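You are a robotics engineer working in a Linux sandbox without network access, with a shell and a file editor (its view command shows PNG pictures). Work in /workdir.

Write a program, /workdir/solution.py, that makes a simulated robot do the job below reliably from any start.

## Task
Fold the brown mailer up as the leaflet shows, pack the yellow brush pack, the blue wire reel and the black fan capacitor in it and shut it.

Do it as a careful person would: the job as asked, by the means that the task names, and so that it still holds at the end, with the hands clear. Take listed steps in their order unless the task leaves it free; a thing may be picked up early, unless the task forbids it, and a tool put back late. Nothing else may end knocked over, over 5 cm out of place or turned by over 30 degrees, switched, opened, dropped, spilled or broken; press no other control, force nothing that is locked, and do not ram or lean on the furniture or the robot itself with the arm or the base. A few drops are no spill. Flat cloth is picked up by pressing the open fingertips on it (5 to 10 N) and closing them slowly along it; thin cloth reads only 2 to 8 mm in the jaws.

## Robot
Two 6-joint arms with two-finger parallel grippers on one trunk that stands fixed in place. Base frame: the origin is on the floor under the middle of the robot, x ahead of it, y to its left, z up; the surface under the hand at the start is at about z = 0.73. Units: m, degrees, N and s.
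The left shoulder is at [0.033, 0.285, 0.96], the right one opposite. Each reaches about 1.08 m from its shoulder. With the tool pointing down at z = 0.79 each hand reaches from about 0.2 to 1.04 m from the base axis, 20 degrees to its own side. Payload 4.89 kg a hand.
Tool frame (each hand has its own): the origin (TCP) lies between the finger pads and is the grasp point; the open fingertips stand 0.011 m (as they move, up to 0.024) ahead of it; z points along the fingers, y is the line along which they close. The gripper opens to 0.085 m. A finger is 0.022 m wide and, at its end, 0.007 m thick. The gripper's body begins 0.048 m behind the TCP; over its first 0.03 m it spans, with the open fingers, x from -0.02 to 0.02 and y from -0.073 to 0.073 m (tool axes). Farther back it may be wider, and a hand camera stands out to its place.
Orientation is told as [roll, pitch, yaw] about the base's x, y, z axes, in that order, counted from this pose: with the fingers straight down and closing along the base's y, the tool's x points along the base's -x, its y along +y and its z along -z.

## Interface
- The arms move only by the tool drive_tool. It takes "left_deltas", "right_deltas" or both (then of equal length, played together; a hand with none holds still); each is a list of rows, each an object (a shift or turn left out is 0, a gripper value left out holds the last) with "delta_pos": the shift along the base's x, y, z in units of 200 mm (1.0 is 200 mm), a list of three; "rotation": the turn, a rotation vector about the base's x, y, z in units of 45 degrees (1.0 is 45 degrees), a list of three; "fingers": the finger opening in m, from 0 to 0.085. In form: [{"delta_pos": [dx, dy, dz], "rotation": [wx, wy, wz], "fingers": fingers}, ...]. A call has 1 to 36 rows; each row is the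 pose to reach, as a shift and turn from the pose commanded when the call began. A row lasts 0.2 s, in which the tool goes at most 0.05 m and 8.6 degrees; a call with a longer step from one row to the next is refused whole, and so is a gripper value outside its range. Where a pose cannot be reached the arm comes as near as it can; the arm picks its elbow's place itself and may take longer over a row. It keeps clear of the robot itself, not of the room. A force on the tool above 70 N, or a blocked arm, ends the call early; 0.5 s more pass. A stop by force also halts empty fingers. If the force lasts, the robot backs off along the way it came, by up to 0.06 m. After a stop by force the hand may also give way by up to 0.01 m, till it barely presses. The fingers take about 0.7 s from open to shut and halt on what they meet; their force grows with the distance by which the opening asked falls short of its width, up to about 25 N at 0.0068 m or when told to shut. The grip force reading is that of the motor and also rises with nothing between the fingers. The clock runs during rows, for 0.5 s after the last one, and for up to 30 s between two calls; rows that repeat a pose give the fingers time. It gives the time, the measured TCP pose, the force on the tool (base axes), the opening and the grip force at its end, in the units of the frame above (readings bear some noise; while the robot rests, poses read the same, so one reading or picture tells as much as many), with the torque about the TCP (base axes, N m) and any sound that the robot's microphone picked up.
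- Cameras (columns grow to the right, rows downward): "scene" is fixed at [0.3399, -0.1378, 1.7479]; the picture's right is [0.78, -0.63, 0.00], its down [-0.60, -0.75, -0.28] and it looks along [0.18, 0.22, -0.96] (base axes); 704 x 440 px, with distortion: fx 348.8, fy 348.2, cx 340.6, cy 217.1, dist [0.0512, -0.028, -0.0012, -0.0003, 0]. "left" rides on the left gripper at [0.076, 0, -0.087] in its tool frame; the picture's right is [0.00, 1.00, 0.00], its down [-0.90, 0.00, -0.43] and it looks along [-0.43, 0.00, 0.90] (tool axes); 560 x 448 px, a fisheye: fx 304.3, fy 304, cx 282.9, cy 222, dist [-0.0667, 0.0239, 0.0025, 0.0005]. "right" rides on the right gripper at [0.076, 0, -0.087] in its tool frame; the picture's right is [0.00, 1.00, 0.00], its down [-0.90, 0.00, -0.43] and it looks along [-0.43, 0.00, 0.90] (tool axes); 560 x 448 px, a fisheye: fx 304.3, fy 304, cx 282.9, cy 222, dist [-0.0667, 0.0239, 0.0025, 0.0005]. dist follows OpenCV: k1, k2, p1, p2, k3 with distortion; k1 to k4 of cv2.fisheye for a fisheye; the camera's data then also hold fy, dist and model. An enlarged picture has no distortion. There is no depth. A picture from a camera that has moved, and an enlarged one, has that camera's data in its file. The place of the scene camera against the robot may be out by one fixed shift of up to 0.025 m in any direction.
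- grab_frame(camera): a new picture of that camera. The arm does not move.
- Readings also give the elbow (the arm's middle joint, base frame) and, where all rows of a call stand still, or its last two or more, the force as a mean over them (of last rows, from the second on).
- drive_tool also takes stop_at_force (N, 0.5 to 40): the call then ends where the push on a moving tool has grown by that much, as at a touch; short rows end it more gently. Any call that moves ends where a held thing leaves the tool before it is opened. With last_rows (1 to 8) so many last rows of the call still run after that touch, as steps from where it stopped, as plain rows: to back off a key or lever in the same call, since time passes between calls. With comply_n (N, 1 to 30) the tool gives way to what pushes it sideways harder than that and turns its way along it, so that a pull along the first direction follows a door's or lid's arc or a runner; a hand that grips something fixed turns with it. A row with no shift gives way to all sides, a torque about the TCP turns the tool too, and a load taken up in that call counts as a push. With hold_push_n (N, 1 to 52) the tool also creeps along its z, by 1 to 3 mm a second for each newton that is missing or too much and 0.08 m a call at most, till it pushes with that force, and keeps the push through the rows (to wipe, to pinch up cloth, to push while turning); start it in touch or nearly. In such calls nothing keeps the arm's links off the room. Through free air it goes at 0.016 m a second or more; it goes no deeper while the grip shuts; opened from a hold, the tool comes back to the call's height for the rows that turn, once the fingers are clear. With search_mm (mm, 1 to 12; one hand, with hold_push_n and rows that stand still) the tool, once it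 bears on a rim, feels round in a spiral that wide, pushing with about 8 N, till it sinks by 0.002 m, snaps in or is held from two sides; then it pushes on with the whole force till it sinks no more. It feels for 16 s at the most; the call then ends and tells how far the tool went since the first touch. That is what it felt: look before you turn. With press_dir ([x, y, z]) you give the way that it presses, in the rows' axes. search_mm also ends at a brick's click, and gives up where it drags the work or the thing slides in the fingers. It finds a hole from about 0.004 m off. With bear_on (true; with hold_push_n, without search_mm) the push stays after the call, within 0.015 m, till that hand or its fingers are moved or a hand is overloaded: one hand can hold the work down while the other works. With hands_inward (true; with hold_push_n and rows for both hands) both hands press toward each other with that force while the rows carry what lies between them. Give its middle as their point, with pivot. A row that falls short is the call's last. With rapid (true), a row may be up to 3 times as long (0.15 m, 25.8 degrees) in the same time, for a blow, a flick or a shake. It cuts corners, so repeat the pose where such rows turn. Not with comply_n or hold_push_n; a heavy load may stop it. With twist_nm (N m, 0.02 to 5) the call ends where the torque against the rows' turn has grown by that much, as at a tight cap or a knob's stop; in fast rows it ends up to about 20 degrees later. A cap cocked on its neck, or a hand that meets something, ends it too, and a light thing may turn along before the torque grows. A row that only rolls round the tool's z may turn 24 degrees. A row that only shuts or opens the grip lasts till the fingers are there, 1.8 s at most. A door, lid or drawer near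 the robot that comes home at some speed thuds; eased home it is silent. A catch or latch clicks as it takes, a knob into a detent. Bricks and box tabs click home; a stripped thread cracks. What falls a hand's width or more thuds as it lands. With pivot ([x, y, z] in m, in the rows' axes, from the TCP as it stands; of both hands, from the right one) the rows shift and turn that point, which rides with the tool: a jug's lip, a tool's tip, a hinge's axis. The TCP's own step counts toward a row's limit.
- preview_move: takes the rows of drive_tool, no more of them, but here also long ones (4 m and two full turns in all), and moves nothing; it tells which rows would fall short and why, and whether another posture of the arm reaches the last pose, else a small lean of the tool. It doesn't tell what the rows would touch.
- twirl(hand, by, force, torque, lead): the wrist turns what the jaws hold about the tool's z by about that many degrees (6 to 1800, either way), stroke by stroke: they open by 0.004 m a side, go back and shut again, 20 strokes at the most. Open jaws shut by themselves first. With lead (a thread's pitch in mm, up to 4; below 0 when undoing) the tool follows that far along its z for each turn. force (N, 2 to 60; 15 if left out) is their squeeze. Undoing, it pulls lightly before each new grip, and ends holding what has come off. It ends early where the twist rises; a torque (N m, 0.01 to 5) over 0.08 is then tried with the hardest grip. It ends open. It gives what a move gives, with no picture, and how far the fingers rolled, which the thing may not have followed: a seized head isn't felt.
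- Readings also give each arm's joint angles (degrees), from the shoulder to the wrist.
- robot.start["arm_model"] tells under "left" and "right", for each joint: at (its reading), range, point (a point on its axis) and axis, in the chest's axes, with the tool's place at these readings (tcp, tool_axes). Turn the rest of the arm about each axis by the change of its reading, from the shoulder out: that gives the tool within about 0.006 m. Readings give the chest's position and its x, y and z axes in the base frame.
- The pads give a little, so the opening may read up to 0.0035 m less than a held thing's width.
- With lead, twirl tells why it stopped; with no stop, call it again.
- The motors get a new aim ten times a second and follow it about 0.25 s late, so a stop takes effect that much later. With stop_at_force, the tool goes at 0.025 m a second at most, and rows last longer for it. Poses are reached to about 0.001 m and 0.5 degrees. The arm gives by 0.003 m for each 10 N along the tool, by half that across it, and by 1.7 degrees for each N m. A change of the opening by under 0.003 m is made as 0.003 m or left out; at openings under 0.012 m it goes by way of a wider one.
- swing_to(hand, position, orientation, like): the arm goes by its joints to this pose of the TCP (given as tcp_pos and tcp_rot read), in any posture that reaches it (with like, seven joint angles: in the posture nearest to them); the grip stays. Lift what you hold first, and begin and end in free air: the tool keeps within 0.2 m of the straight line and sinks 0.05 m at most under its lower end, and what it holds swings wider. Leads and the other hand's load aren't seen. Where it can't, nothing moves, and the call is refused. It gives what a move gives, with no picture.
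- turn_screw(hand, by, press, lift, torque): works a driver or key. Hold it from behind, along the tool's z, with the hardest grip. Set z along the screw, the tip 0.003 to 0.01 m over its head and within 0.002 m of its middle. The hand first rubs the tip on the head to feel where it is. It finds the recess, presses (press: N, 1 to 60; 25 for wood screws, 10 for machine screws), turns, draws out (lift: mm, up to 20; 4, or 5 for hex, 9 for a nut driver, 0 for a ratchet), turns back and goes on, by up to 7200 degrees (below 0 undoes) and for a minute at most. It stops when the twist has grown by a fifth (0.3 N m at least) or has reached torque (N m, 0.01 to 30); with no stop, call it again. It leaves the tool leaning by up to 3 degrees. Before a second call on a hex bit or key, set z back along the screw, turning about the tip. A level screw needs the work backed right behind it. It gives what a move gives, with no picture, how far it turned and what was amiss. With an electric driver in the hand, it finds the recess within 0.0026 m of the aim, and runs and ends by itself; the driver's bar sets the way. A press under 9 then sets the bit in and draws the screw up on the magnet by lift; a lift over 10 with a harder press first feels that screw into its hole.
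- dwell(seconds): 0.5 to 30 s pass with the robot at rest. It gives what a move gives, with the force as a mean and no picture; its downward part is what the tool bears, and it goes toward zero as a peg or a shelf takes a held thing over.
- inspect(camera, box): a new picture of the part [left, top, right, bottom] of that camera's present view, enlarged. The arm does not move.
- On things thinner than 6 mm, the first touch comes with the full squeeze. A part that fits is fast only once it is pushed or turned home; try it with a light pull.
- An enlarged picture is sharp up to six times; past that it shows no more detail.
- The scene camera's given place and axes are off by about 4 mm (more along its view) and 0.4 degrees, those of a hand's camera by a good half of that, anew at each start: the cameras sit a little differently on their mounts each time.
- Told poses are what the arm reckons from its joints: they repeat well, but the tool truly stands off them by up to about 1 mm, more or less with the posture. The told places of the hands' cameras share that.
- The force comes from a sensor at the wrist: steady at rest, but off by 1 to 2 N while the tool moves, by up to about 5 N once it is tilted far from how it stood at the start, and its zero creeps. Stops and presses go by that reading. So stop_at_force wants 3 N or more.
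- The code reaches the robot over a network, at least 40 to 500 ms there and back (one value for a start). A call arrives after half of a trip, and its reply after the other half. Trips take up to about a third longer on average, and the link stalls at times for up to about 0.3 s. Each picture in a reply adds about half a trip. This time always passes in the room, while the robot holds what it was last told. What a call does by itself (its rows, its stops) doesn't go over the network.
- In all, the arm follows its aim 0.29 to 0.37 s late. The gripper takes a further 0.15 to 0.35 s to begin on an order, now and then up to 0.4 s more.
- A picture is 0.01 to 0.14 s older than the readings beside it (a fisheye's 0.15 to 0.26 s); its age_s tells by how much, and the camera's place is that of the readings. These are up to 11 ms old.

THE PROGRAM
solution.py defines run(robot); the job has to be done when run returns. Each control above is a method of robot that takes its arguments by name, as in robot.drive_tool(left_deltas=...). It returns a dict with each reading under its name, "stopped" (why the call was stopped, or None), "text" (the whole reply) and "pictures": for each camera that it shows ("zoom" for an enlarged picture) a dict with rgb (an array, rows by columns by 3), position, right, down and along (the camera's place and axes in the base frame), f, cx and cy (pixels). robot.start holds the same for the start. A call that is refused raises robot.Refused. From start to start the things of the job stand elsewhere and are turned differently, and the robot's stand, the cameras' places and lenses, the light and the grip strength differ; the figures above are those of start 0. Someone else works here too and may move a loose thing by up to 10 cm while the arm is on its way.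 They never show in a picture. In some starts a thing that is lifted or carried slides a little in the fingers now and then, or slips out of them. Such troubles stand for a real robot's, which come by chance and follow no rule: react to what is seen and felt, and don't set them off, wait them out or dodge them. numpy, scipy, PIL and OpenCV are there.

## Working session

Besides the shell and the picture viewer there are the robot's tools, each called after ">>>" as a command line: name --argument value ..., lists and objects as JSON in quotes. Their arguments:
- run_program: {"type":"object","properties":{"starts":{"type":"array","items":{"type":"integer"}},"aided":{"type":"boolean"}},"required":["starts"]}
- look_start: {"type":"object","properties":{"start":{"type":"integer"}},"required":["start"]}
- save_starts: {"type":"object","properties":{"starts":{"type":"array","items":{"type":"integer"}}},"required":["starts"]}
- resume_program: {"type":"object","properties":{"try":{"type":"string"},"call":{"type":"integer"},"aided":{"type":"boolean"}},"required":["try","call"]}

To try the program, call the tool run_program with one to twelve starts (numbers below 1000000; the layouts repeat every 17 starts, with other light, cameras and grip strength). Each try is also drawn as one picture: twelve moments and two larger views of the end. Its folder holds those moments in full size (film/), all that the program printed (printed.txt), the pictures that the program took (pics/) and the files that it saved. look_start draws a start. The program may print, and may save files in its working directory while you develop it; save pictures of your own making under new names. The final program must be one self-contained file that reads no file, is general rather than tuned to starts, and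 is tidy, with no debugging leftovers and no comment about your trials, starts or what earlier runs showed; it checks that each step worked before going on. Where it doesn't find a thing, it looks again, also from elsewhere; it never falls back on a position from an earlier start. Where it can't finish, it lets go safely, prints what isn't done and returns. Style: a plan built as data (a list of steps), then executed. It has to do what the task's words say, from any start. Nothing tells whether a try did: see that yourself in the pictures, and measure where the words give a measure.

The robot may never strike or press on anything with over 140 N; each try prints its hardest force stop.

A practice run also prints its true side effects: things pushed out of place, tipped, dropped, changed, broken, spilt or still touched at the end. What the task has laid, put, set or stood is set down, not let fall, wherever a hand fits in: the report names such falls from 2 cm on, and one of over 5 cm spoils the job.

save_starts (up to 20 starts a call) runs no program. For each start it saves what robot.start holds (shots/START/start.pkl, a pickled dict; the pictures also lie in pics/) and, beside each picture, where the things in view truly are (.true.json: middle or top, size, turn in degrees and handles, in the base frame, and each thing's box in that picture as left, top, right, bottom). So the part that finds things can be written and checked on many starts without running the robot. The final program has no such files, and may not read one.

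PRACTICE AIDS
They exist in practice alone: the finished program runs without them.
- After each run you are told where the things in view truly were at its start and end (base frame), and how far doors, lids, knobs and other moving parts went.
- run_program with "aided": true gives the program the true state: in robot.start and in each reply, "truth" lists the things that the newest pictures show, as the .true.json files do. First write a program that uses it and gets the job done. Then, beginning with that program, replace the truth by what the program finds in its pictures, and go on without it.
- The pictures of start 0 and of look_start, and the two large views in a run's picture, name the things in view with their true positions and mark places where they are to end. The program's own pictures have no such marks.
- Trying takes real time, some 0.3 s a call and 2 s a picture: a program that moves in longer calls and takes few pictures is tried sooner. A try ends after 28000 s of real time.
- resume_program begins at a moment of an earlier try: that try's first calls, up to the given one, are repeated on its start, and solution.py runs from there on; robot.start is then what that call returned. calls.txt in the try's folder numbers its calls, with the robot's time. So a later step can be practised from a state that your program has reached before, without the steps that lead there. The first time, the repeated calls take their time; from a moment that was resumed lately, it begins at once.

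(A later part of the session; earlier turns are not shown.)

```bash
cd /workdir && cat mk.sh && wc -l src/*.py && cat src/a_motion.py
```

```text
#!/bin/bash
# ./mk.sh true|dev|final [extra files]
cd /workdir; m=$1; shift
case $m in
 true) cat src/a_motion.py src/b_model.py src/dev_true.py src/c_job.py src/d_plan.py src/dev.py "$@" > solution.py;;
 dev) cat src/a_motion.py src/b_model.py src/b_sight.py src/c_job.py src/d_plan.py src/dev.py "$@" > solution.py;;
 final) cat src/a_motion.py src/b_model.py src/b_sight.py src/c_job.py src/d_plan.py | grep -v '^\s*log(' > solution.py;;
esac
python3 -m py_compile solution.py
  250 src/a_motion.py
  125 src/b_model.py
  361 src/b_sight.py
  629 src/c_job.py
   71 src/d_plan.py
   86 src/dev.py
   24 src/dev_true.py
 1546 total
import itertools
import re
from collections import namedtuple

import cv2
import numpy as np
from scipy.spatial.transform import Rotation

# Lengths are in mm and angles in degrees, except in what is sent to or read from the robot.
# Mailer frame: origin on the table under the middle of the base panel, u to the right along the
# long side, v toward the lid, z up.

LEFT, RIGHT = -1, 1
HAND = {LEFT: 'left', RIGHT: 'right'}
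FACING = -90.0              # the yaw of the mailer's frame when its front wall faces the robot
LOST, OVERLOAD = 'held thing left', 'the force on the tool passed its limit'
UP = np.array([0.0, 0.0, 1.0])


class Trouble(Exception):
    """A step did not come out as it should."""


def sin(a):
    return np.sin(np.radians(a))


def cos(a):
    return np.cos(np.radians(a))


def vec(*x):
    return np.array(x, float)


def unit(x):
    return np.asarray(x, float) / np.linalg.norm(x)


def turn(rotation_vector):
    return Rotation.from_rotvec(np.radians(rotation_vector)).as_matrix()


def turn_between(a, b):
    return np.degrees(Rotation.from_matrix(b @ a.T).as_rotvec())


def nearest_turn(yaw):
    """The same yaw, within half a turn of that of a mailer which faces the robot."""
    return (yaw - FACING + 180) % 360 - 180 + FACING


def ramp(x, xs, ys):
    return float(np.interp(x, xs, ys))


def span(a, b, step):
    """From a to b, both included, in even steps no longer than step."""
    return np.linspace(a, b, int(np.ceil(abs(b - a) / step)) + 1)


# ---------------------------------------------------------------------------------------------
# Tool poses and arm motion
# ---------------------------------------------------------------------------------------------

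Pose = namedtuple('Pose', 'p R w')          # TCP, tool axes as columns, finger opening
TOOL_DOWN_BASE = np.diag([-1.0, 1.0, -1.0])
TOOL_DOWN = turn([0, 0, 90]) @ TOOL_DOWN_BASE
PAD_HALF_WIDTH, PAD_THICKNESS = 11.0, 6.0


def tip_ahead(opening):
    """How far the fingertips stand ahead of the TCP."""
    return np.sqrt(57.0 ** 2 - (opening / 2 - 5.15) ** 2) - 32.0


def tool(at, yaw=0.0, lean=(0.0, 0.0), w=0.0, part=(0.0, 0.0, 0.0)):
    """The pose that puts a part of the fingers (tool axes, from between their tips) at a point.

    At yaw 0 the fingers close along u and the camera is on the front side; lean tilts the
    hand's body toward u and v."""
    R = turn([-lean[1], lean[0], 0]) @ turn([0, 0, yaw]) @ TOOL_DOWN
    return Pose(np.asarray(at, float) - R @ (np.asarray(part, float) + tip_ahead(w) * UP), R, w)


def touching(at, out, yaw, lean):
    """Shut fingers whose tip just touches, at a point, a face with the outward normal given."""
    facing = np.clip(5 * tool(at, yaw, lean).R.T @ out, -1, 1)
    return tool(at, yaw, lean, 0, -facing * vec(PAD_HALF_WIDTH, PAD_THICKNESS, 0))


def one_finger(at, lean, w=85.0):
    """An open hand that leans toward u, with the inner face of its lower fingertip at a point."""
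    return tool(at, 0, (lean, 0), w, (0, -w / 2, 0))


def fingertips(pose):
    return pose.p + tip_ahead(pose.w) * pose.R[:, 2]


def shifted(pose, by):
    return pose._replace(p=pose.p + np.asarray(by, float))


def mirrored(pose, side):
    """A pose written for the right of the mailer, as it is on the given side."""
    if side == RIGHT:
        return pose
    flip = np.diag([-1.0, 1.0, 1.0])
    return Pose(flip @ pose.p, flip @ pose.R @ np.diag([1.0, -1.0, 1.0]), pose.w)


class Frame:
    """A level frame on the table."""

    def __init__(self, x, y, z, yaw):
        self.origin, self.yaw, self.R = vec(x, y, z), yaw, turn([0, 0, yaw])

    def to_base(self, points):
        return np.asarray(points, float) @ self.R.T + self.origin

    def from_base(self, points):
        return (np.asarray(points, float) - self.origin) @ self.R

    def place(self, pose):
        return Pose(self.to_base(pose.p), self.R @ pose.R, pose.w)

    def moved(self, dx=0.0, dy=0.0, dz=0.0, turned=0.0):
        return Frame(*(self.origin + vec(dx, dy, dz)), self.yaw + turned)


class Arms:
    """Drives both hands through poses given in the base frame."""

    def __init__(self, robot):
        self.robot, self.reply = robot, robot.start
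        self.aim = {side: self.pose(side) for side in HAND}
        self.heard, self.carrying = '', False

    def reading(self, side, name):
        return np.asarray(self.reply[f'{HAND[side]}_{name}'], float)

    def opening(self, side):
        return 1000 * float(self.reading(side, 'gripper_width'))

    def pose(self, side):
        R = Rotation.from_euler('xyz', self.reading(side, 'tcp_rot'), degrees=True).as_matrix()
        opening = float(np.clip(self.opening(side), 0, 85))
        return Pose(1000 * self.reading(side, 'tcp_pos'), R @ TOOL_DOWN_BASE, opening)

    def force(self, side):
        return self.reading(side, 'contact_force')

    def _rows(self, start, poses, step, swing):
        rows = []
        for goal in poses:
            rotation = turn_between(start.R, goal.R)
            n = max(1, int(np.ceil(max(np.linalg.norm(goal.p - start.p) / step,
                                       np.linalg.norm(rotation) / swing) - 1e-6)))
            rows += [Pose(start.p + (goal.p - start.p) * k / n, turn(rotation * k / n) @ start.R,
                          start.w + (goal.w - start.w) * k / n) for k in range(1, n + 1)]
            start = goal
        return rows

    def move(self, paths, step=45.0, swing=8.4, jolts=1, **options):
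        """Plays {side: [pose, ...]}, at most step mm and swing degrees a row. It goes on where
        only the card has left the fingers, or the resting hand has felt a passing jolt.

        Gives why the robot stopped or fell short, or None."""
        rows = {side: self._rows(self.aim[side], poses, step, swing) for side, poses in paths.items()}
        count = max(map(len, rows.values()))
        rows = {side: (r + r[-1:] * count)[:count] for side, r in rows.items()}
        for first in range(0, count, 36):
            batch = {side: r[first:first + 36] for side, r in rows.items()}
            deltas = {f'{HAND[side]}_deltas': [
                {'delta_pos': ((pose.p - self.aim[side].p) / 200).tolist(),
                 'rotation': (turn_between(self.aim[side].R, pose.R) / 45).tolist(),
                 'fingers': float(np.clip(pose.w, 0, 85)) / 1000} for pose in poses]
                for side, poses in batch.items()}
            self.reply = self.robot.drive_tool(**deltas, **options)
            text, stopped = self.reply['text'], self.reply['stopped']
            self.heard += text
            short = [side for side in batch if f'{HAND[side]} hand out of reach' in text]
            self.aim.update({side: poses[-1] for side, poses in batch.items()})
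            meant = dict(self.aim)
            for side in HAND if stopped else short:
                self.aim[side] = self.pose(side)._replace(w=meant[side].w)
            resting = [side for side in HAND if side not in paths]
            jolted = any(f'{HAND[side]} hand): {OVERLOAD}' in (stopped or '') for side in resting)
            if (jolted and jolts) or (LOST in (stopped or '') and not self.carrying):
                done = min(first + int(re.search(r'row (\d+)', stopped).group(1)), count - 1)
                for side in resting:
                    self.move({side: [meant[side]]}, step=8)
                return self.move({side: rows[side][done:] for side in rows}, step, swing, jolts - jolted, **options)
            if stopped:
                return stopped
            if any(np.linalg.norm(self.aim[side].p - meant[side].p) > 10 for side in short):
                return 'the pose is out of reach'
        return None

    def play(self, paths, **options):
        stopped = self.move(paths, **options)
        if stopped:
            raise Trouble(f'a move did not reach its end ({stopped})')

    def grip(self, side, opening):
        """Sets the fingers; gives the opening that they came to."""
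        self.move({side: [self.aim[side]._replace(w=opening)] * 2})
        return self.opening(side)

    def wait(self, seconds):
        self.reply = self.robot.dwell(seconds=seconds)
        self.heard += self.reply['text']

    def press(self, side, force, gap, rest=None, stiffness=3.2):
        """Closes a gap below the fingers and leans on what is there; gives how far the aim sank."""
        rest = self.force(side) if rest is None else rest
        sunk, limit = 0.0, gap + force / stiffness + 8
        for attempt in range(9):
            felt = (self.force(side) - rest)[2]
            if abs(felt - force) < max(1.2, 0.12 * force) or (felt < force and sunk >= limit):
                break
            advance = (force - felt) / stiffness + (gap if attempt == 0 else 1.0 if felt < 0.5 else 0.0)
            advance = min(advance, limit - sunk)
            self.play({side: [shifted(self.aim[side], -advance * UP)] * 2}, step=8)
            sunk += advance
        if (self.force(side) - rest)[2] < force / 2:
            raise Trouble(f'the {HAND[side]} hand found nothing to press on')
        return sunk

    def bear_down(self, side, force, gap):
        """Presses down, and eases off any sideways push that comes with it."""
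        rest = self.force(side)
        self.press(side, force, gap)
        for _ in range(3):
            sideways = (self.force(side) - rest) * vec(1, 1, 0)
            if np.linalg.norm(sideways) < 1.5:
                break
            self.play({side: [shifted(self.aim[side], sideways / 3.5)] * 2})

    def lower(self, side, depth, force=6.0):
        """Sinks slowly till the hand bears on something; gives the depth that was left."""
        rest, goal = self.force(side), shifted(self.aim[side], -depth * UP)
        for _ in range(4):
            stopped = self.move({side: [goal]}, step=3, stop_at_force=force)
            if stopped and LOST in stopped:
                raise Trouble('the thing slipped out of the fingers')
            if not stopped or (self.force(side) - rest)[2] > force / 3:
                break
        return self.pose(side).p[2] - goal.p[2]
```

```bash
cd /workdir && cat src/b_model.py src/d_plan.py
```

```text
# ---------------------------------------------------------------------------------------------
# The mailer and the things to be packed
# ---------------------------------------------------------------------------------------------

CARD = 3.0
Panel = namedtuple('Panel', 'parent crease hinge axis outline')
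Item = namedtuple('Item', 'name colour width length height round set_down')
PACK = Item('yellow brush pack', 'yellow', 40.0, 70.0, 16.0, False, (26, 8))
REEL = Item('blue wire reel', 'blue', 52.0, 52.0, 17.0, True, (27, -17))
CAPACITOR = Item('black fan capacitor', 'black', 38.0, 46.0, 17.0, False, (3, 21))
ITEMS = PACK, REEL, CAPACITOR
BOX_BOUNDS = (vec(-105, -66, 0), vec(105, 66, 77)), (vec(-157, 46, 0), vec(157, 72, 270))


def rectangle(u0, u1, v0, v1):
    return [(u0, v0), (u1, v0), (u1, v1), (u0, v1)]


def cut_blank():
    """The panels as they lie flat; a positive turn about a hinge's axis folds the panel inward."""
    notch = [(11 * cos(a), -137.1 + 11 * sin(a)) for a in range(0, 181, 45)]
    ear = [(100.8, 135.2), (135, 132.6), (160.2, 119), (160.2, 71), (156.5, 67.4), (100.8, 67.4)]
    wing = [(93.3, 140), (104, 142), (114, 146), (126, 155), (140, 169), (156.3, 192), (156.3, 233), (93.3, 255)]
    tuck = [(87.8, 261.4), (87.8, 308), (85, 318.5), (77.3, 326.2), (66.8, 329)]
    inner = [(183, 61.7), (254.5, 58.6), (254.5, 46), (257.7, 46), (257.7, 22), (254.5, 22)]
    panels = {}

    def add(name, parent, hinge, axis, outline, flip=(1, 1), crease=None):
        flat = np.column_stack([np.array(outline, float) * flip, np.full(len(outline), CARD / 2)])
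        panels[name] = Panel(parent, crease or name, vec(*hinge, CARD / 2), vec(*axis, 0), flat)

    add('base', None, (0, 0), (0, 0), rectangle(-103.3, 103.3, -64, 64))
    add('front wall', 'base', (0, -64), (-1, 0), [(-100.8, -137.1), (-100.8, -64), (100.8, -64), (100.8, -137.1)] + notch)
    add('back wall', 'base', (0, 64), (1, 0), rectangle(-100.8, 100.8, 64, 137.1))
    add('lid', 'back wall', (0, 137.1), (1, 0), rectangle(-93.3, 93.3, 137.1, 261.4))
    add('tuck', 'lid', (0, 261.4), (1, 0), tuck + [(-u, v) for u, v in reversed(tuck)])
    for s, side in HAND.items():
        add(f'{side} front ear', 'front wall', (s * 99.8, 0), (0, -s), ear, (s, -1))
        add(f'{side} back ear', 'back wall', (s * 99.8, 0), (0, -s), ear, (s, 1))
        add(f'{side} wing', 'lid', (s * 92.2, 0), (0, -s), wing, (s, 1))
        add(f'{side} outer wall', 'base', (s * 103.3, 0), (0, -s), rectangle(103.3, 176.4, -65.5, 65.5), (s, 1))
        add(f'{side} wall top', f'{side} outer wall', (s * 176.4, 0), (0, -s), rectangle(176.4, 183, -61.7, 61.7), (s, 1),
            crease=f'{side} inner wall')
        add(f'{side} inner wall', f'{side} wall top', (s * 183, 0), (0, -s), inner + [(u, -v) for u, v in reversed(inner)], (s, 1))
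    return panels


PANELS = cut_blank()
CREASES = [name for name, panel in PANELS.items() if panel.parent and panel.crease == name]
PANEL_BOUNDS = [np.array([f(panel.outline[:, :2], axis=0) for panel in PANELS.values()]) for f in (np.min, np.max)]
CHART_CORNER = vec(-262, -142)


def chart_blank():
    """A map of the flat blank, a cell to the mm: the number of the panel there, or -1."""
    chart = np.full((476, 525), -1, np.int32)
    for number, panel in enumerate(PANELS.values()):
        cv2.fillPoly(chart, [np.int32(16 * (panel.outline[:, :2] - CHART_CORNER))], number, shift=4)
    return chart


def dot_rims():
    """Points along all panels' rims: the panel's number, the point, the way out of the panel."""
    dots = []
    for number, panel in enumerate(PANELS.values()):
        corners, following = panel.outline, np.roll(panel.outline, -1, axis=0)
        sense = np.sign(np.cross(corners, following)[:, 2].sum())
        for a, b in zip(corners, following):
            count = int(np.linalg.norm(b - a) / 5.5)
            dots += [(number, a + (b - a) * (k + 0.5) / count, sense * np.cross(unit(b - a), UP)) for k in range(count)]
    return [np.array(column) for column in zip(*dots)]


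def dot_faces():
    """Points spread over all panels: the panel's number, the point."""
    v, u = np.mgrid[6:CHART.shape[0]:13, 5:CHART.shape[1]:13].reshape(2, -1)
    points = np.column_stack([np.column_stack([u, v]) + CHART_CORNER, np.full(len(u), CARD / 2)])
    return CHART[v, u][CHART[v, u] >= 0], points[CHART[v, u] >= 0]


CHART = chart_blank()
RIM_PANEL, RIM_POINT, RIM_OUT = dot_rims()
FACE_PANEL, FACE_POINT = dot_faces()


class Mailer:
    """The mailer in the room: its frame, and the angles that its creases are folded to."""

    def __init__(self, frame, folds):
        self.frame, self.folds = frame, folds
        places = {None: (frame.R, frame.origin)}
        hinges = turn([panel.axis * folds.get(panel.crease, 0.0) for panel in PANELS.values()])
        for (name, panel), R in zip(PANELS.items(), hinges):
            parent_R, parent_t = places[panel.parent]
            places[name] = parent_R @ R, parent_t + parent_R @ (panel.hinge - R @ panel.hinge)
        self.R, self.t = (np.array([places[name][k] for name in PANELS]) for k in (0, 1))

    def place(self, panels, points):
        """Where points of the flat blank are, given the numbers of their panels."""
        return np.einsum('nij,nj->ni', self.R[panels], points) + self.t[panels]

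    def hit(self, eye, rays):
        """For each ray, the number of the first panel that it meets, or -1."""
        eyes, ways = np.einsum('pi,pij->pj', eye - self.t, self.R), rays @ self.R
        depth = (CARD / 2 - eyes[:, 2:]) / (ways[..., 2] + 1e-9)
        cells = eyes[:, None, :2] + depth[..., None] * ways[..., :2] - CHART_CORNER + 0.5
        u, v = np.moveaxis(np.clip(cells, 0, vec(*CHART.shape[::-1]) - 1).astype(int), -1, 0)
        depth[(CHART[v, u] != np.arange(len(PANELS))[:, None]) | (depth <= 0)] = np.inf
        return np.where(np.isinf(depth.min(axis=0)), -1, depth.argmin(axis=0))


def blank_distance(points):
    """How far points of the mailer's frame lie from the flat blank, or a little less."""
    points = np.asarray(points)[:, None, :2]
    return np.linalg.norm(points - np.clip(points, *PANEL_BOUNDS), axis=2).min(axis=1)


def outline_of(item, margin=0.0):
    """Points round an item's top face in its own frame, a margin outside of its rim."""
    ways = np.array([(cos(a), sin(a)) for a in range(0, 360, 10)])
    if not item.round:
        ways /= np.abs(ways).max(axis=1, keepdims=True)
    return np.column_stack([ways * (vec(item.width, item.length) / 2 + margin), np.full(len(ways), item.height)])


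# ---------------------------------------------------------------------------------------------
# The plan: each step, the angles that its panels have to rest at afterwards, and a further check
# ---------------------------------------------------------------------------------------------

Step = namedtuple('Step', 'title action arguments folds check', defaults=((), {}, None))
Rest = namedtuple('Rest', 'usual least')


def sided(title, action, order, folds, check=None):
    return [Step(title.format(HAND[side]), action, (side,),
                 {f'{HAND[side]} {panel}': rest for panel, rest in folds.items()}, check) for side in order]


PLAN = [
    Step('find the blank', Job.find_blank),
    Step('survey the table', Job.survey),
    Step("slide the blank to the table's edge", Job.bring_to_edge),
    Step('raise the back wall', Job.raise_back_wall, folds={'back wall': Rest(76, 68)}),
    Step('raise the front wall', Job.raise_front_wall, folds={'front wall': Rest(87, 83)}),
    *sided('turn in the {} ears', Job.turn_ears, (RIGHT, LEFT), {'front ear': Rest(91, 80), 'back ear': Rest(91, 80)}),
    *sided('raise the {} outer wall', Job.raise_outer_wall, (LEFT, RIGHT), {'outer wall': Rest(43, 33)}),
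    *sided('roll down the {} inner wall', Job.roll_inner_wall, (RIGHT, LEFT),
           {'outer wall': Rest(90, 80), 'inner wall': Rest(90, 78)}, Job.check_tabs),
    Step("slide the box back from the table's edge", Job.slide_back),
    *[Step(f'pack the {item.name}', Job.pack, (item,), check=Job.check_packed) for item in ITEMS],
    *sided('fold the {} wing', Job.fold_wing, (RIGHT, LEFT), {'wing': Rest(95, 87)}),
    Step('fold the tuck', Job.fold_tuck, folds={'tuck': Rest(49, 30)}),
    Step('shut the lid', Job.shut_lid, folds={'lid': Rest(90, 80), 'tuck': Rest(90, 75)}),
]


def verify(job, step):
    job.look({crease: rest.usual for crease, rest in step.folds.items()})
    log(job, step.title.upper())
    for crease, rest in step.folds.items():
        if job.eyes.folds[crease] < rest.least:
            raise Trouble(f'the {crease} rests at {job.eyes.folds[crease]:.0f} degrees')
    if step.check:
        step.check(job, *step.arguments)


def carry_out(job, step, attempts=4):
    """Does a step, and again if it has not worked; gives whether it has in the end."""
    def goes_well(action, *arguments):
        try:
            action(job, *arguments)
            return True
        except (Trouble, job.arms.robot.Refused) as trouble:
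            print(f'{step.title}: {trouble}')
            log(job, 'TROUBLE')
            return False

    for _ in range(attempts):
        ran = goes_well(step.action, *step.arguments)
        if not ran:
            goes_well(Job.let_go)
        if goes_well(verify, step) and (ran or step.folds):
            return True
    return False


def run(robot):
    job = Job(robot)
    log(job, 'job')
    for number, step in enumerate(PLAN):
        if not carry_out(job, step):
            print('Not done: ' + '; '.join(step.title for step in PLAN[number:]))
            return
    print('Done.')
```

```bash
cd /workdir && cat src/b_sight.py
```

```text
# ---------------------------------------------------------------------------------------------
# Sight. Colours are logarithmic: hue tells card from wood, and warmth tells both from the floor.
# Panels that face away from the light look warmer, which tells one panel from another.
# ---------------------------------------------------------------------------------------------

HUE, WARMTH, BRIGHTNESS = range(3)
COLOUR_STEP = vec(0.025, 0.12, 0.25)        # a plain difference in each of the three
SHADE_HUE = -0.12                           # how the card's hue goes with its warmth in the shade
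WELL_SEEN, BARELY_SEEN = 0.68, 0.55          # shares of the model's borders found in the pictures


class View:
    """A picture of a hand's fisheye camera, taken with the fingers shut."""

    def __init__(self, name, picture):
        self.name, self.dist = name, np.asarray(picture['dist'], float)
        self.focal, self.centre = vec(picture['f'], picture['fy']), vec(picture['cx'], picture['cy'])
        self.told = 1000 * vec(*picture['position']), np.array([picture[axis] for axis in ('right', 'down', 'along')], float)
        self.eye, self.axes = self.told
        rgb = cv2.GaussianBlur(picture['rgb'].astype(np.float32), (0, 0), 0.9)
        red, green, blue = np.moveaxis(np.log(rgb + 8), -1, 0)
        self.burnt_out = np.clip((rgb[..., 0] - 246) / 6, 0, 1) * np.maximum(0, green + 0.68 * (green - blue) - red)
        red = red + self.burnt_out
        self.colour = np.dstack([green - 0.6 * red - 0.4 * blue, red - blue, (red + green + blue) / 3])
        self.shade = self.colour[..., WARMTH] - 0.15 * self.colour[..., BRIGHTNESS]
        rows, columns = np.indices(red.shape)
        aside = np.abs(columns - self.centre[0])
        above_fingers = rows - self.centre[1] < np.where(aside < 48, 18, 80)
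        self.usable = (above_fingers & (np.hypot(aside, rows - self.centre[1]) < 305)).astype(np.float32)
        self.tint = self.is_card = None

    def mount(self, error):
        """Corrects the camera's place by a shift and a turn in its own axes."""
        eye, axes = self.told
        self.eye, self.axes = eye + error[:3] @ axes, turn(error[3:]) @ axes

    def guess_card(self):
        """Rates each pixel from -1 to 1 as card, which is less red than the wood that it lies on."""
        hue, warmth = self.colour[..., HUE], self.colour[..., WARMTH]
        brown = (warmth > np.quantile(warmth[self.usable > 0], 0.85) - 0.2) & (self.usable > 0)
        wood, card = np.quantile(hue[brown], (0.15, 0.85))
        return np.float32(np.where(brown, np.clip(2 * (hue - wood) / (card - wood) - 1, -1, 1), -self.usable))

    def know_card(self, card):
        """Rates each pixel from 0 to 1 as card, given the colour of card that lies flat."""
        self.tint = self.colour - np.float32(card)
        shaded = np.clip(self.tint[..., WARMTH], 0, 0.35)
        hue = (self.tint[..., HUE] - SHADE_HUE * shaded) / COLOUR_STEP[HUE]
        warmth = (self.tint[..., WARMTH] - shaded) / COLOUR_STEP[WARMTH]
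        self.is_card = np.float32(1 / (1 + np.hypot(np.where(hue > 0, hue / 2, hue), warmth / 1.3) ** 4))

    def rate(self, colour):
        """Rates each pixel from 0 to 1 as having the colour of an item's top, or as brown."""
        hue, warmth, brightness = np.moveaxis(self.tint, -1, 0)
        margins = {'yellow': [(hue + 0.6 * self.burnt_out - 0.1) / 0.12, (warmth + 0.05) / 0.2],
                   'blue': [(-0.8 - warmth) / 0.5],
                   'black': [(-0.22 - warmth) / 0.2, (warmth + 0.8) / 0.2, (0.35 - brightness) / 0.2],
                   'brown': [(warmth + 0.22) / 0.3]}[colour]
        return np.float32(np.clip(0.5 + np.min(margins, axis=0), 0, 1))

    def _bent(self, angle):
        return angle * np.polyval([*self.dist[::-1], 1.0], angle ** 2)

    def pixels(self, points):
        local = (points - self.eye) @ self.axes.T
        radius = np.linalg.norm(local[..., :2], axis=-1, keepdims=True) + 1e-9
        return self.centre + self.focal * local[..., :2] * self._bent(np.arctan2(radius, local[..., 2:])) / radius

    def rays(self, pixels):
        flat = (pixels - self.centre) / self.focal
        radius = np.linalg.norm(flat, axis=-1, keepdims=True) + 1e-9
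        angles = np.linspace(0, 1.5, 200)
        angle = np.interp(radius, self._bent(angles), angles)
        return np.concatenate([flat * np.sin(angle) / radius, np.cos(angle)], axis=-1) @ self.axes

    def on_level(self, pixels, z):
        rays = self.rays(pixels)
        return self.eye + rays * (z - self.eye[2]) / np.minimum(rays[..., 2:], -1e-3)


def read(image, pixels):
    """An image's values at an array of pixel positions; zero outside of it."""
    grid = np.float32(pixels).reshape(len(pixels), -1, 2)
    return cv2.remap(image, grid, None, cv2.INTER_LINEAR).reshape(pixels.shape[:-1] + image.shape[2:])


Borders = namedtuple('Borders', 'panels points out found expected')


def panel_shades(view, mailer):
    """The shade of each panel in a picture, NaN where little of it shows; the last is for none."""
    pixels = view.pixels(mailer.place(FACE_PANEL, FACE_POINT))
    shows = (mailer.hit(view.eye, view.rays(pixels)) == FACE_PANEL) & (read(view.usable * view.is_card, pixels) > 0.25)
    shade = read(view.shade, pixels)
    groups = [shade[shows & (FACE_PANEL == number)] for number in range(len(PANELS) + 1)]
    return np.array([np.median(group) if len(group) > 3 else np.nan for group in groups])


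def find_borders(view, mailer, reach):
    """Follows the model's rims where they border on another colour, and finds that border in
    the picture, up to reach pixels away."""
    def seen(points):
        return view.pixels(mailer.place(RIM_PANEL, points))

    middle = seen(RIM_POINT)
    along = seen(RIM_POINT + np.cross(UP, RIM_OUT)) - middle
    out = along[:, ::-1] * (1, -1) / (np.linalg.norm(along, axis=1, keepdims=True) + 1e-9)
    outward, upward = (np.sum((seen(RIM_POINT + way) - middle) * out, axis=1) for way in (RIM_OUT, UP))
    out *= np.sign(outward)[:, None]
    panel, beyond, farther = (mailer.hit(view.eye, view.rays(middle + k * out)) for k in (-2.5, 2.5, 5))
    shades = panel_shades(view, mailer)
    contrast = shades[panel] - shades[beyond]
    facing = np.einsum('pi,pi->p', view.eye - mailer.t, mailer.R[:, :, 2])[RIM_PANEL]
    points = RIM_POINT + np.outer(np.sign(np.where(beyond < 0, outward * upward, facing)), CARD / 2 * UP)
    rim = seen(points)
    keep = ((panel == RIM_PANEL) & (beyond == farther) & ((beyond < 0) | (np.abs(contrast) > 0.11))
            & (read(view.usable, rim[:, None] + [[-4], [4]] * out[:, None]).min(axis=1) > 0.9))
    if not keep.any():
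        return Borders(RIM_PANEL[:0], points[:0], out[:0], rim[:0], 0)
    rim, out, beyond, contrast = rim[keep], out[keep], beyond[keep, None], contrast[keep, None]
    offsets = np.arange(-reach - 3, reach + 4.0)
    across = rim[:, None] + offsets[:, None] * out[:, None]
    colour, is_card = read(view.colour, across), read(view.is_card, across)
    alike = np.where(beyond < 0, is_card, np.clip((read(view.shade, across) - shades[beyond]) / contrast, 0, 1))
    drop = cv2.filter2D(np.float32(alike), -1, np.float32([[1, 1, 1, 0, -1, -1, -1]]) / 3) * read(view.usable, across)
    best = 3 + (drop * np.exp(-(offsets / (1.5 * reach)) ** 2))[:, 3:-3].argmax(axis=1)
    change = np.sum(np.gradient(colour / COLOUR_STEP, axis=1) ** 2, axis=2)
    weight = change * (np.abs(offsets - offsets[best, None]) < 2.5) + 1e-9
    found = rim + (weight @ offsets / weight.sum(axis=1))[:, None] * out
    clear = drop[np.arange(len(rim)), best] > 0.4
    return Borders(RIM_PANEL[keep][clear], points[keep][clear], out[clear], found[clear], len(rim))


def refine(views, build, leeway, reaches):
    """Moves a model's rims onto the pictures' borders; build makes the model for given changes.

    Gives the changes, and the share of the expected borders that the model then lies on."""
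    def misses(changes):
        mailer = build(changes)
        return np.concatenate([np.sum((view.pixels(mailer.place(b.panels, b.points)) - b.found) * b.out, axis=1)
                               for view, b in zip(views, borders)])

    changes = np.zeros(len(leeway))
    for reach in reaches:
        mailer = build(changes)
        borders = [find_borders(view, mailer, reach) for view in views]
        miss = misses(changes)
        slopes = np.array([(misses(changes + 0.05 * way) - miss) / 0.05 for way in np.eye(len(leeway))])
        step = np.zeros(len(leeway))
        for scale in reach * vec(0.6, 0.4, 0.3, 0.25, 0.25):
            weighted = slopes * 0.3 / (1 + ((miss + step @ slopes) / scale) ** 2) ** 2
            step = -np.linalg.solve(weighted @ slopes.T + np.diag(leeway ** -2.0), weighted @ miss + changes * leeway ** -2.0)
        changes = changes + step
    return changes, np.sum(np.abs(misses(changes)) < 1.6) / max(100, sum(b.expected for b in borders))


def best_place(views, ratings, mailer, reach, swing):
    """Of the shifts and turns of the model within reach, the one that covers the most card."""
    frame, points = mailer.frame, mailer.frame.from_base(mailer.place(FACE_PANEL[::3], FACE_POINT[::3]))
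    for pitch, pace in (24, 10), (7, 3):
        shifts = np.array([(x, y, 0) for x in span(-reach, reach, pitch) for y in span(-reach, reach, pitch)])
        turns = span(-swing, swing, pace)
        cover = np.array([sum(read(rating, view.pixels(frame.moved(turned=turned).to_base(points) + shifts[:, None])).sum(axis=1)
                              for view, rating in zip(views, ratings)) for turned in turns])
        k, n = np.unravel_index(cover.argmax(), cover.shape)
        frame, reach, swing = frame.moved(*shifts[n], turns[k]), pitch, pace
    return frame


def best_folds(views, mailer, creases):
    """Of all the angles of these creases, those at which the model covers just the card, with
    each panel of one shade."""
    def merit_of(panels):
        means = np.bincount(panels + 1, is_card * shade) / (np.bincount(panels + 1, is_card) + 1e-9)
        even = 1 / (1 + ((shade - means[panels + 1]) / 0.12) ** 2)
        return np.sum(np.where(panels < 0, 1 - is_card, is_card * (0.3 + 0.7 * even)))

    now, step = vec(*(mailer.folds[crease] for crease in creases)), 4 * len(creases)
    choices = [[angle for angle in np.arange(a % step - 8, 97 if 'wall' in crease else 112, step)] for a, crease in zip(now, creases)]
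    choices = np.array(list(itertools.product(*choices)))
    models = [Mailer(mailer.frame, {**mailer.folds, **dict(zip(creases, angles))}) for angles in choices]
    rims = np.array([model.place(RIM_PANEL[::3], RIM_POINT[::3]) for model in models])
    swept = rims[:, np.ptp(rims, axis=0).any(axis=1)].reshape(-1, 3)
    merit = -0.5 * np.abs(choices - now).sum(axis=1)
    for view in views:
        area = np.zeros(view.usable.shape, np.uint8)
        cv2.fillConvexPoly(area, cv2.convexHull(np.int32(view.pixels(swept))), 1)
        rows, columns = 3 * np.array(np.nonzero((area * view.usable)[::3, ::3]))
        is_card, shade = view.is_card[rows, columns], view.shade[rows, columns]
        rays = view.rays(np.column_stack([columns, rows]))
        merit += [merit_of(model.hit(view.eye, rays)) for model in models]
    return {**mailer.folds, **dict(zip(creases, choices[merit.argmax()]))}


def match_item(view, item, z):
    """The places where a picture shows something like the item: how alike, and its frame."""
    def match(frames):
        pixels = view.pixels(np.array([frame.to_base(bands) for frame in frames]))
        inner, rim, near, far = np.moveaxis(read(rating, pixels).mean(axis=2), 1, 0)
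        alike = (inner + 2 * rim - 2 * near - far) / 3
        return alike.max(), frames[alike.argmax()]

    rating = view.rate(item.colour) * view.usable
    bands = np.array([outline_of(item, margin) for margin in (-8, -2.5, 2.5, 7)])
    if item.colour == 'yellow':
        bands[..., 2] /= 2
    blobs = cv2.morphologyEx(np.uint8(rating > 0.5), cv2.MORPH_OPEN, np.ones((3, 3), np.uint8))
    _, _, stats, centres = cv2.connectedComponentsWithStats(cv2.dilate(blobs, np.ones((3, 3), np.uint8)))
    for area, centre in zip(stats[1:, cv2.CC_STAT_AREA], centres[1:]):
        frame = Frame(*view.on_level(centre, z + bands[0, 0, 2])[:2], z, 0)
        if not 0.35 < area / (cv2.contourArea(np.float32(view.pixels(frame.to_base(bands[2])))) + 1) < 2.5:
            continue
        for shift, turns in (4, range(0, 180, 10)), (2, (-6, -3, 0, 3, 6)), (0.8, (-1.5, 0, 1.5)):
            steps = shift * np.arange(-2, 3)
            alike, frame = match([frame.moved(dx, dy, 0, turned) for dx in steps for dy in steps
                                  for turned in ([0] if item.round else turns)])
        yield alike, frame


class Eyes:
    """Keeps track of the mailer, the table's edge and the things to be packed."""

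    def __init__(self, robot):
        self.robot = robot
        self.frame, self.folds = Frame(580, 0, 730, FACING), dict.fromkeys(CREASES, 0.0)
        self.mounts = {name: np.zeros(6) for name in HAND.values()}
        self.card, self.spots, self.locked, self.lifted = {}, {}, set(), set()

    @property
    def mailer(self):
        return Mailer(self.frame, self.folds)

    def view(self, name):
        view = View(name, self.robot.grab_frame(camera=name)['pictures'][name])
        view.mount(self.mounts[name])
        if name in self.card:
            view.know_card(self.card[name])
        return view

    def fit(self, views, reaches=(14, 9, 5, 3, 3)):
        """Refines the frame and the folds; gives how well they then agree with the pictures."""
        def build(changes):
            folds = {crease: self.folds[crease] + change for crease, change in zip(CREASES, changes[3:])}
            return Mailer(self.frame.moved(*changes[:2], turned=changes[2]), folds)

        bent = {crease for crease in CREASES if abs(self.folds[crease]) > 5} | ({'lid'} if self.folds['back wall'] > 5 else set())
        leeway = [5.0 if crease in bent - self.locked else 0.01 for crease in CREASES]
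        changes, agreement = refine(views, build, vec(20, 20, 8, *leeway), reaches)
        mailer = build(changes)
        self.frame, self.folds = mailer.frame, mailer.folds
        return agreement

    def learn_card(self, views, frame):
        """Takes the card's colour, as each camera renders it, from the flat blank."""
        inward = frame.to_base(RIM_POINT - 15 * RIM_OUT)
        for name in HAND.values():
            samples = []
            for view in (view for view in views if view.name == name):
                pixels = view.pixels(inward)
                samples += list(read(view.colour, pixels)[read(view.usable, pixels) > 0.9])
            if len(samples) < 100:
                return False
            self.card[name] = np.median(samples, axis=0)
        for view in views:
            view.know_card(self.card[view.name])
        return True

    def find_blank(self, views):
        """Finds the flat blank, and from it how the cameras truly sit on the hands."""
        def build(changes):
            for view in views:
                view.mount(changes[3:9] if view.name == 'left' else changes[9:])
            return Mailer(frame.moved(*changes[:2], turned=changes[2]), {})

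        frame = best_place(views, [view.guess_card() for view in views], Mailer(self.frame, {}), 260, 180)
        frame = Frame(*frame.origin, nearest_turn(frame.yaw))
        if not self.learn_card(views, frame):
            return False
        changes, agreement = refine(views, build, vec(20, 20, 8, *[2.5, 2.5, 2.5, 0.3, 0.3, 0.3] * 2), (14, 9, 5, 3, 3))
        log(self, 'blank', agreement)
        if agreement < BARELY_SEEN:
            return False
        self.frame, self.folds = build(changes).frame, dict.fromkeys(CREASES, 0.0)
        self.mounts = {'left': changes[3:9], 'right': changes[9:]}
        return True

    def refold(self, views, groups):
        """Tries all angles of each group of creases; gives how well the model then agrees."""
        self.fit(views, (14, 9, 5))
        for creases in groups:
            self.folds = best_folds(views, self.mailer, creases)
        return self.fit(views, (9, 5, 3, 3))

    def follow(self, views, worked):
        """Finds the mailer anew; worked gives the likely angles of the creases that were just folded.

        It tries what is likely first, then other folds, then other places."""
        before, likely = (self.frame, self.folds), {**self.folds, **worked}
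        just_worked = [list(worked)] * bool(worked)
        ratings = [np.clip(5 * cv2.blur(view.is_card, (5, 5)) - 2, -1, 0.4) * view.usable for view in views]
        best = 0.0, *before
        for attempt, folds in enumerate((likely, likely, self.folds)):
            self.frame, self.folds = before[0], folds
            for groups in just_worked, just_worked + [[crease] for crease in CREASES if crease not in self.locked]:
                if attempt:
                    self.frame = best_place(views, ratings, self.mailer, 140, 40)
                best = max(best, (self.refold(views, groups), self.frame, self.folds), key=lambda found: found[0])
            if best[0] > WELL_SEEN:
                break
        log(self, 'follow', best[0], attempt)
        self.frame, self.folds = best[1:] if best[0] > BARELY_SEEN else before
        return best[0] > BARELY_SEEN

    def lock(self, creases):
        """Takes these creases to stay square from now on."""
        self.locked.update(creases)
        self.folds = {**self.folds, **dict.fromkeys(creases, 90.0)}

    def find_edge(self, views):
        """Finds the table's near edge, as a straight border between brown and the floor."""
        ys, xs, slopes = np.arange(-400, 401, 16.0), np.arange(self.frame.origin[0] - 400, self.frame.origin[0]), span(-0.1, 0.1, 0.005)
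        points = np.stack(np.broadcast_arrays(xs, ys[:, None], self.frame.origin[2]), axis=-1)
        rise = 0
        for view in views:
            pixels = view.pixels(points)
            brown, usable = read(view.rate('brown'), pixels), read(view.usable, pixels)
            rise += cv2.filter2D(brown, -1, np.float32([[-1] * 5 + [0] + [1] * 5]) / 5) * cv2.erode(usable, np.ones((1, 13)))
        support = np.array([sum(np.roll(row, -round(slope * y)) for y, row in zip(ys, rise)) for slope in slopes])
        k, n = np.unravel_index(support.argmax(), support.shape)
        if support.max() < 15:
            raise Trouble("the table's edge is not to be seen")
        self.edge_x, self.edge_slope = xs[n], slopes[k]
        self.edge_yaw = FACING - np.degrees(slopes[k])

    def edge(self, y):
        return self.edge_x + self.edge_slope * y

    def in_box(self, points):
        return np.all(np.abs(self.frame.from_base(points)[..., :2]) < (105, 72))

    def find_item(self, item, views):
        """Finds an item on the table or, once it has been lifted, in the box; gives whether it did."""
        def credible(alike, place):
            if self.in_box(place):
                return alike > 0.62 and item in self.lifted
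            return alike > 0.5 and self.edge(place[1]) < place[0] and np.hypot(*place[:2]) < 1050

        def merit(match):
            alike, frame = match
            votes = sum(other - 0.4 for other, spot in found if np.linalg.norm(spot.origin - frame.origin) < 20)
            strayed = np.linalg.norm(frame.origin - self.spots.get(item, frame).origin)
            return alike + votes - min(0.3, strayed / 600)

        found = [(alike, frame) for view in views for alike, frame in match_item(view, item, self.frame.origin[2])
                 if credible(alike, frame.origin)]
        if found:
            self.spots[item] = max(found, key=merit)[1]
        log(self, 'item', item, found)
        return bool(found)
```

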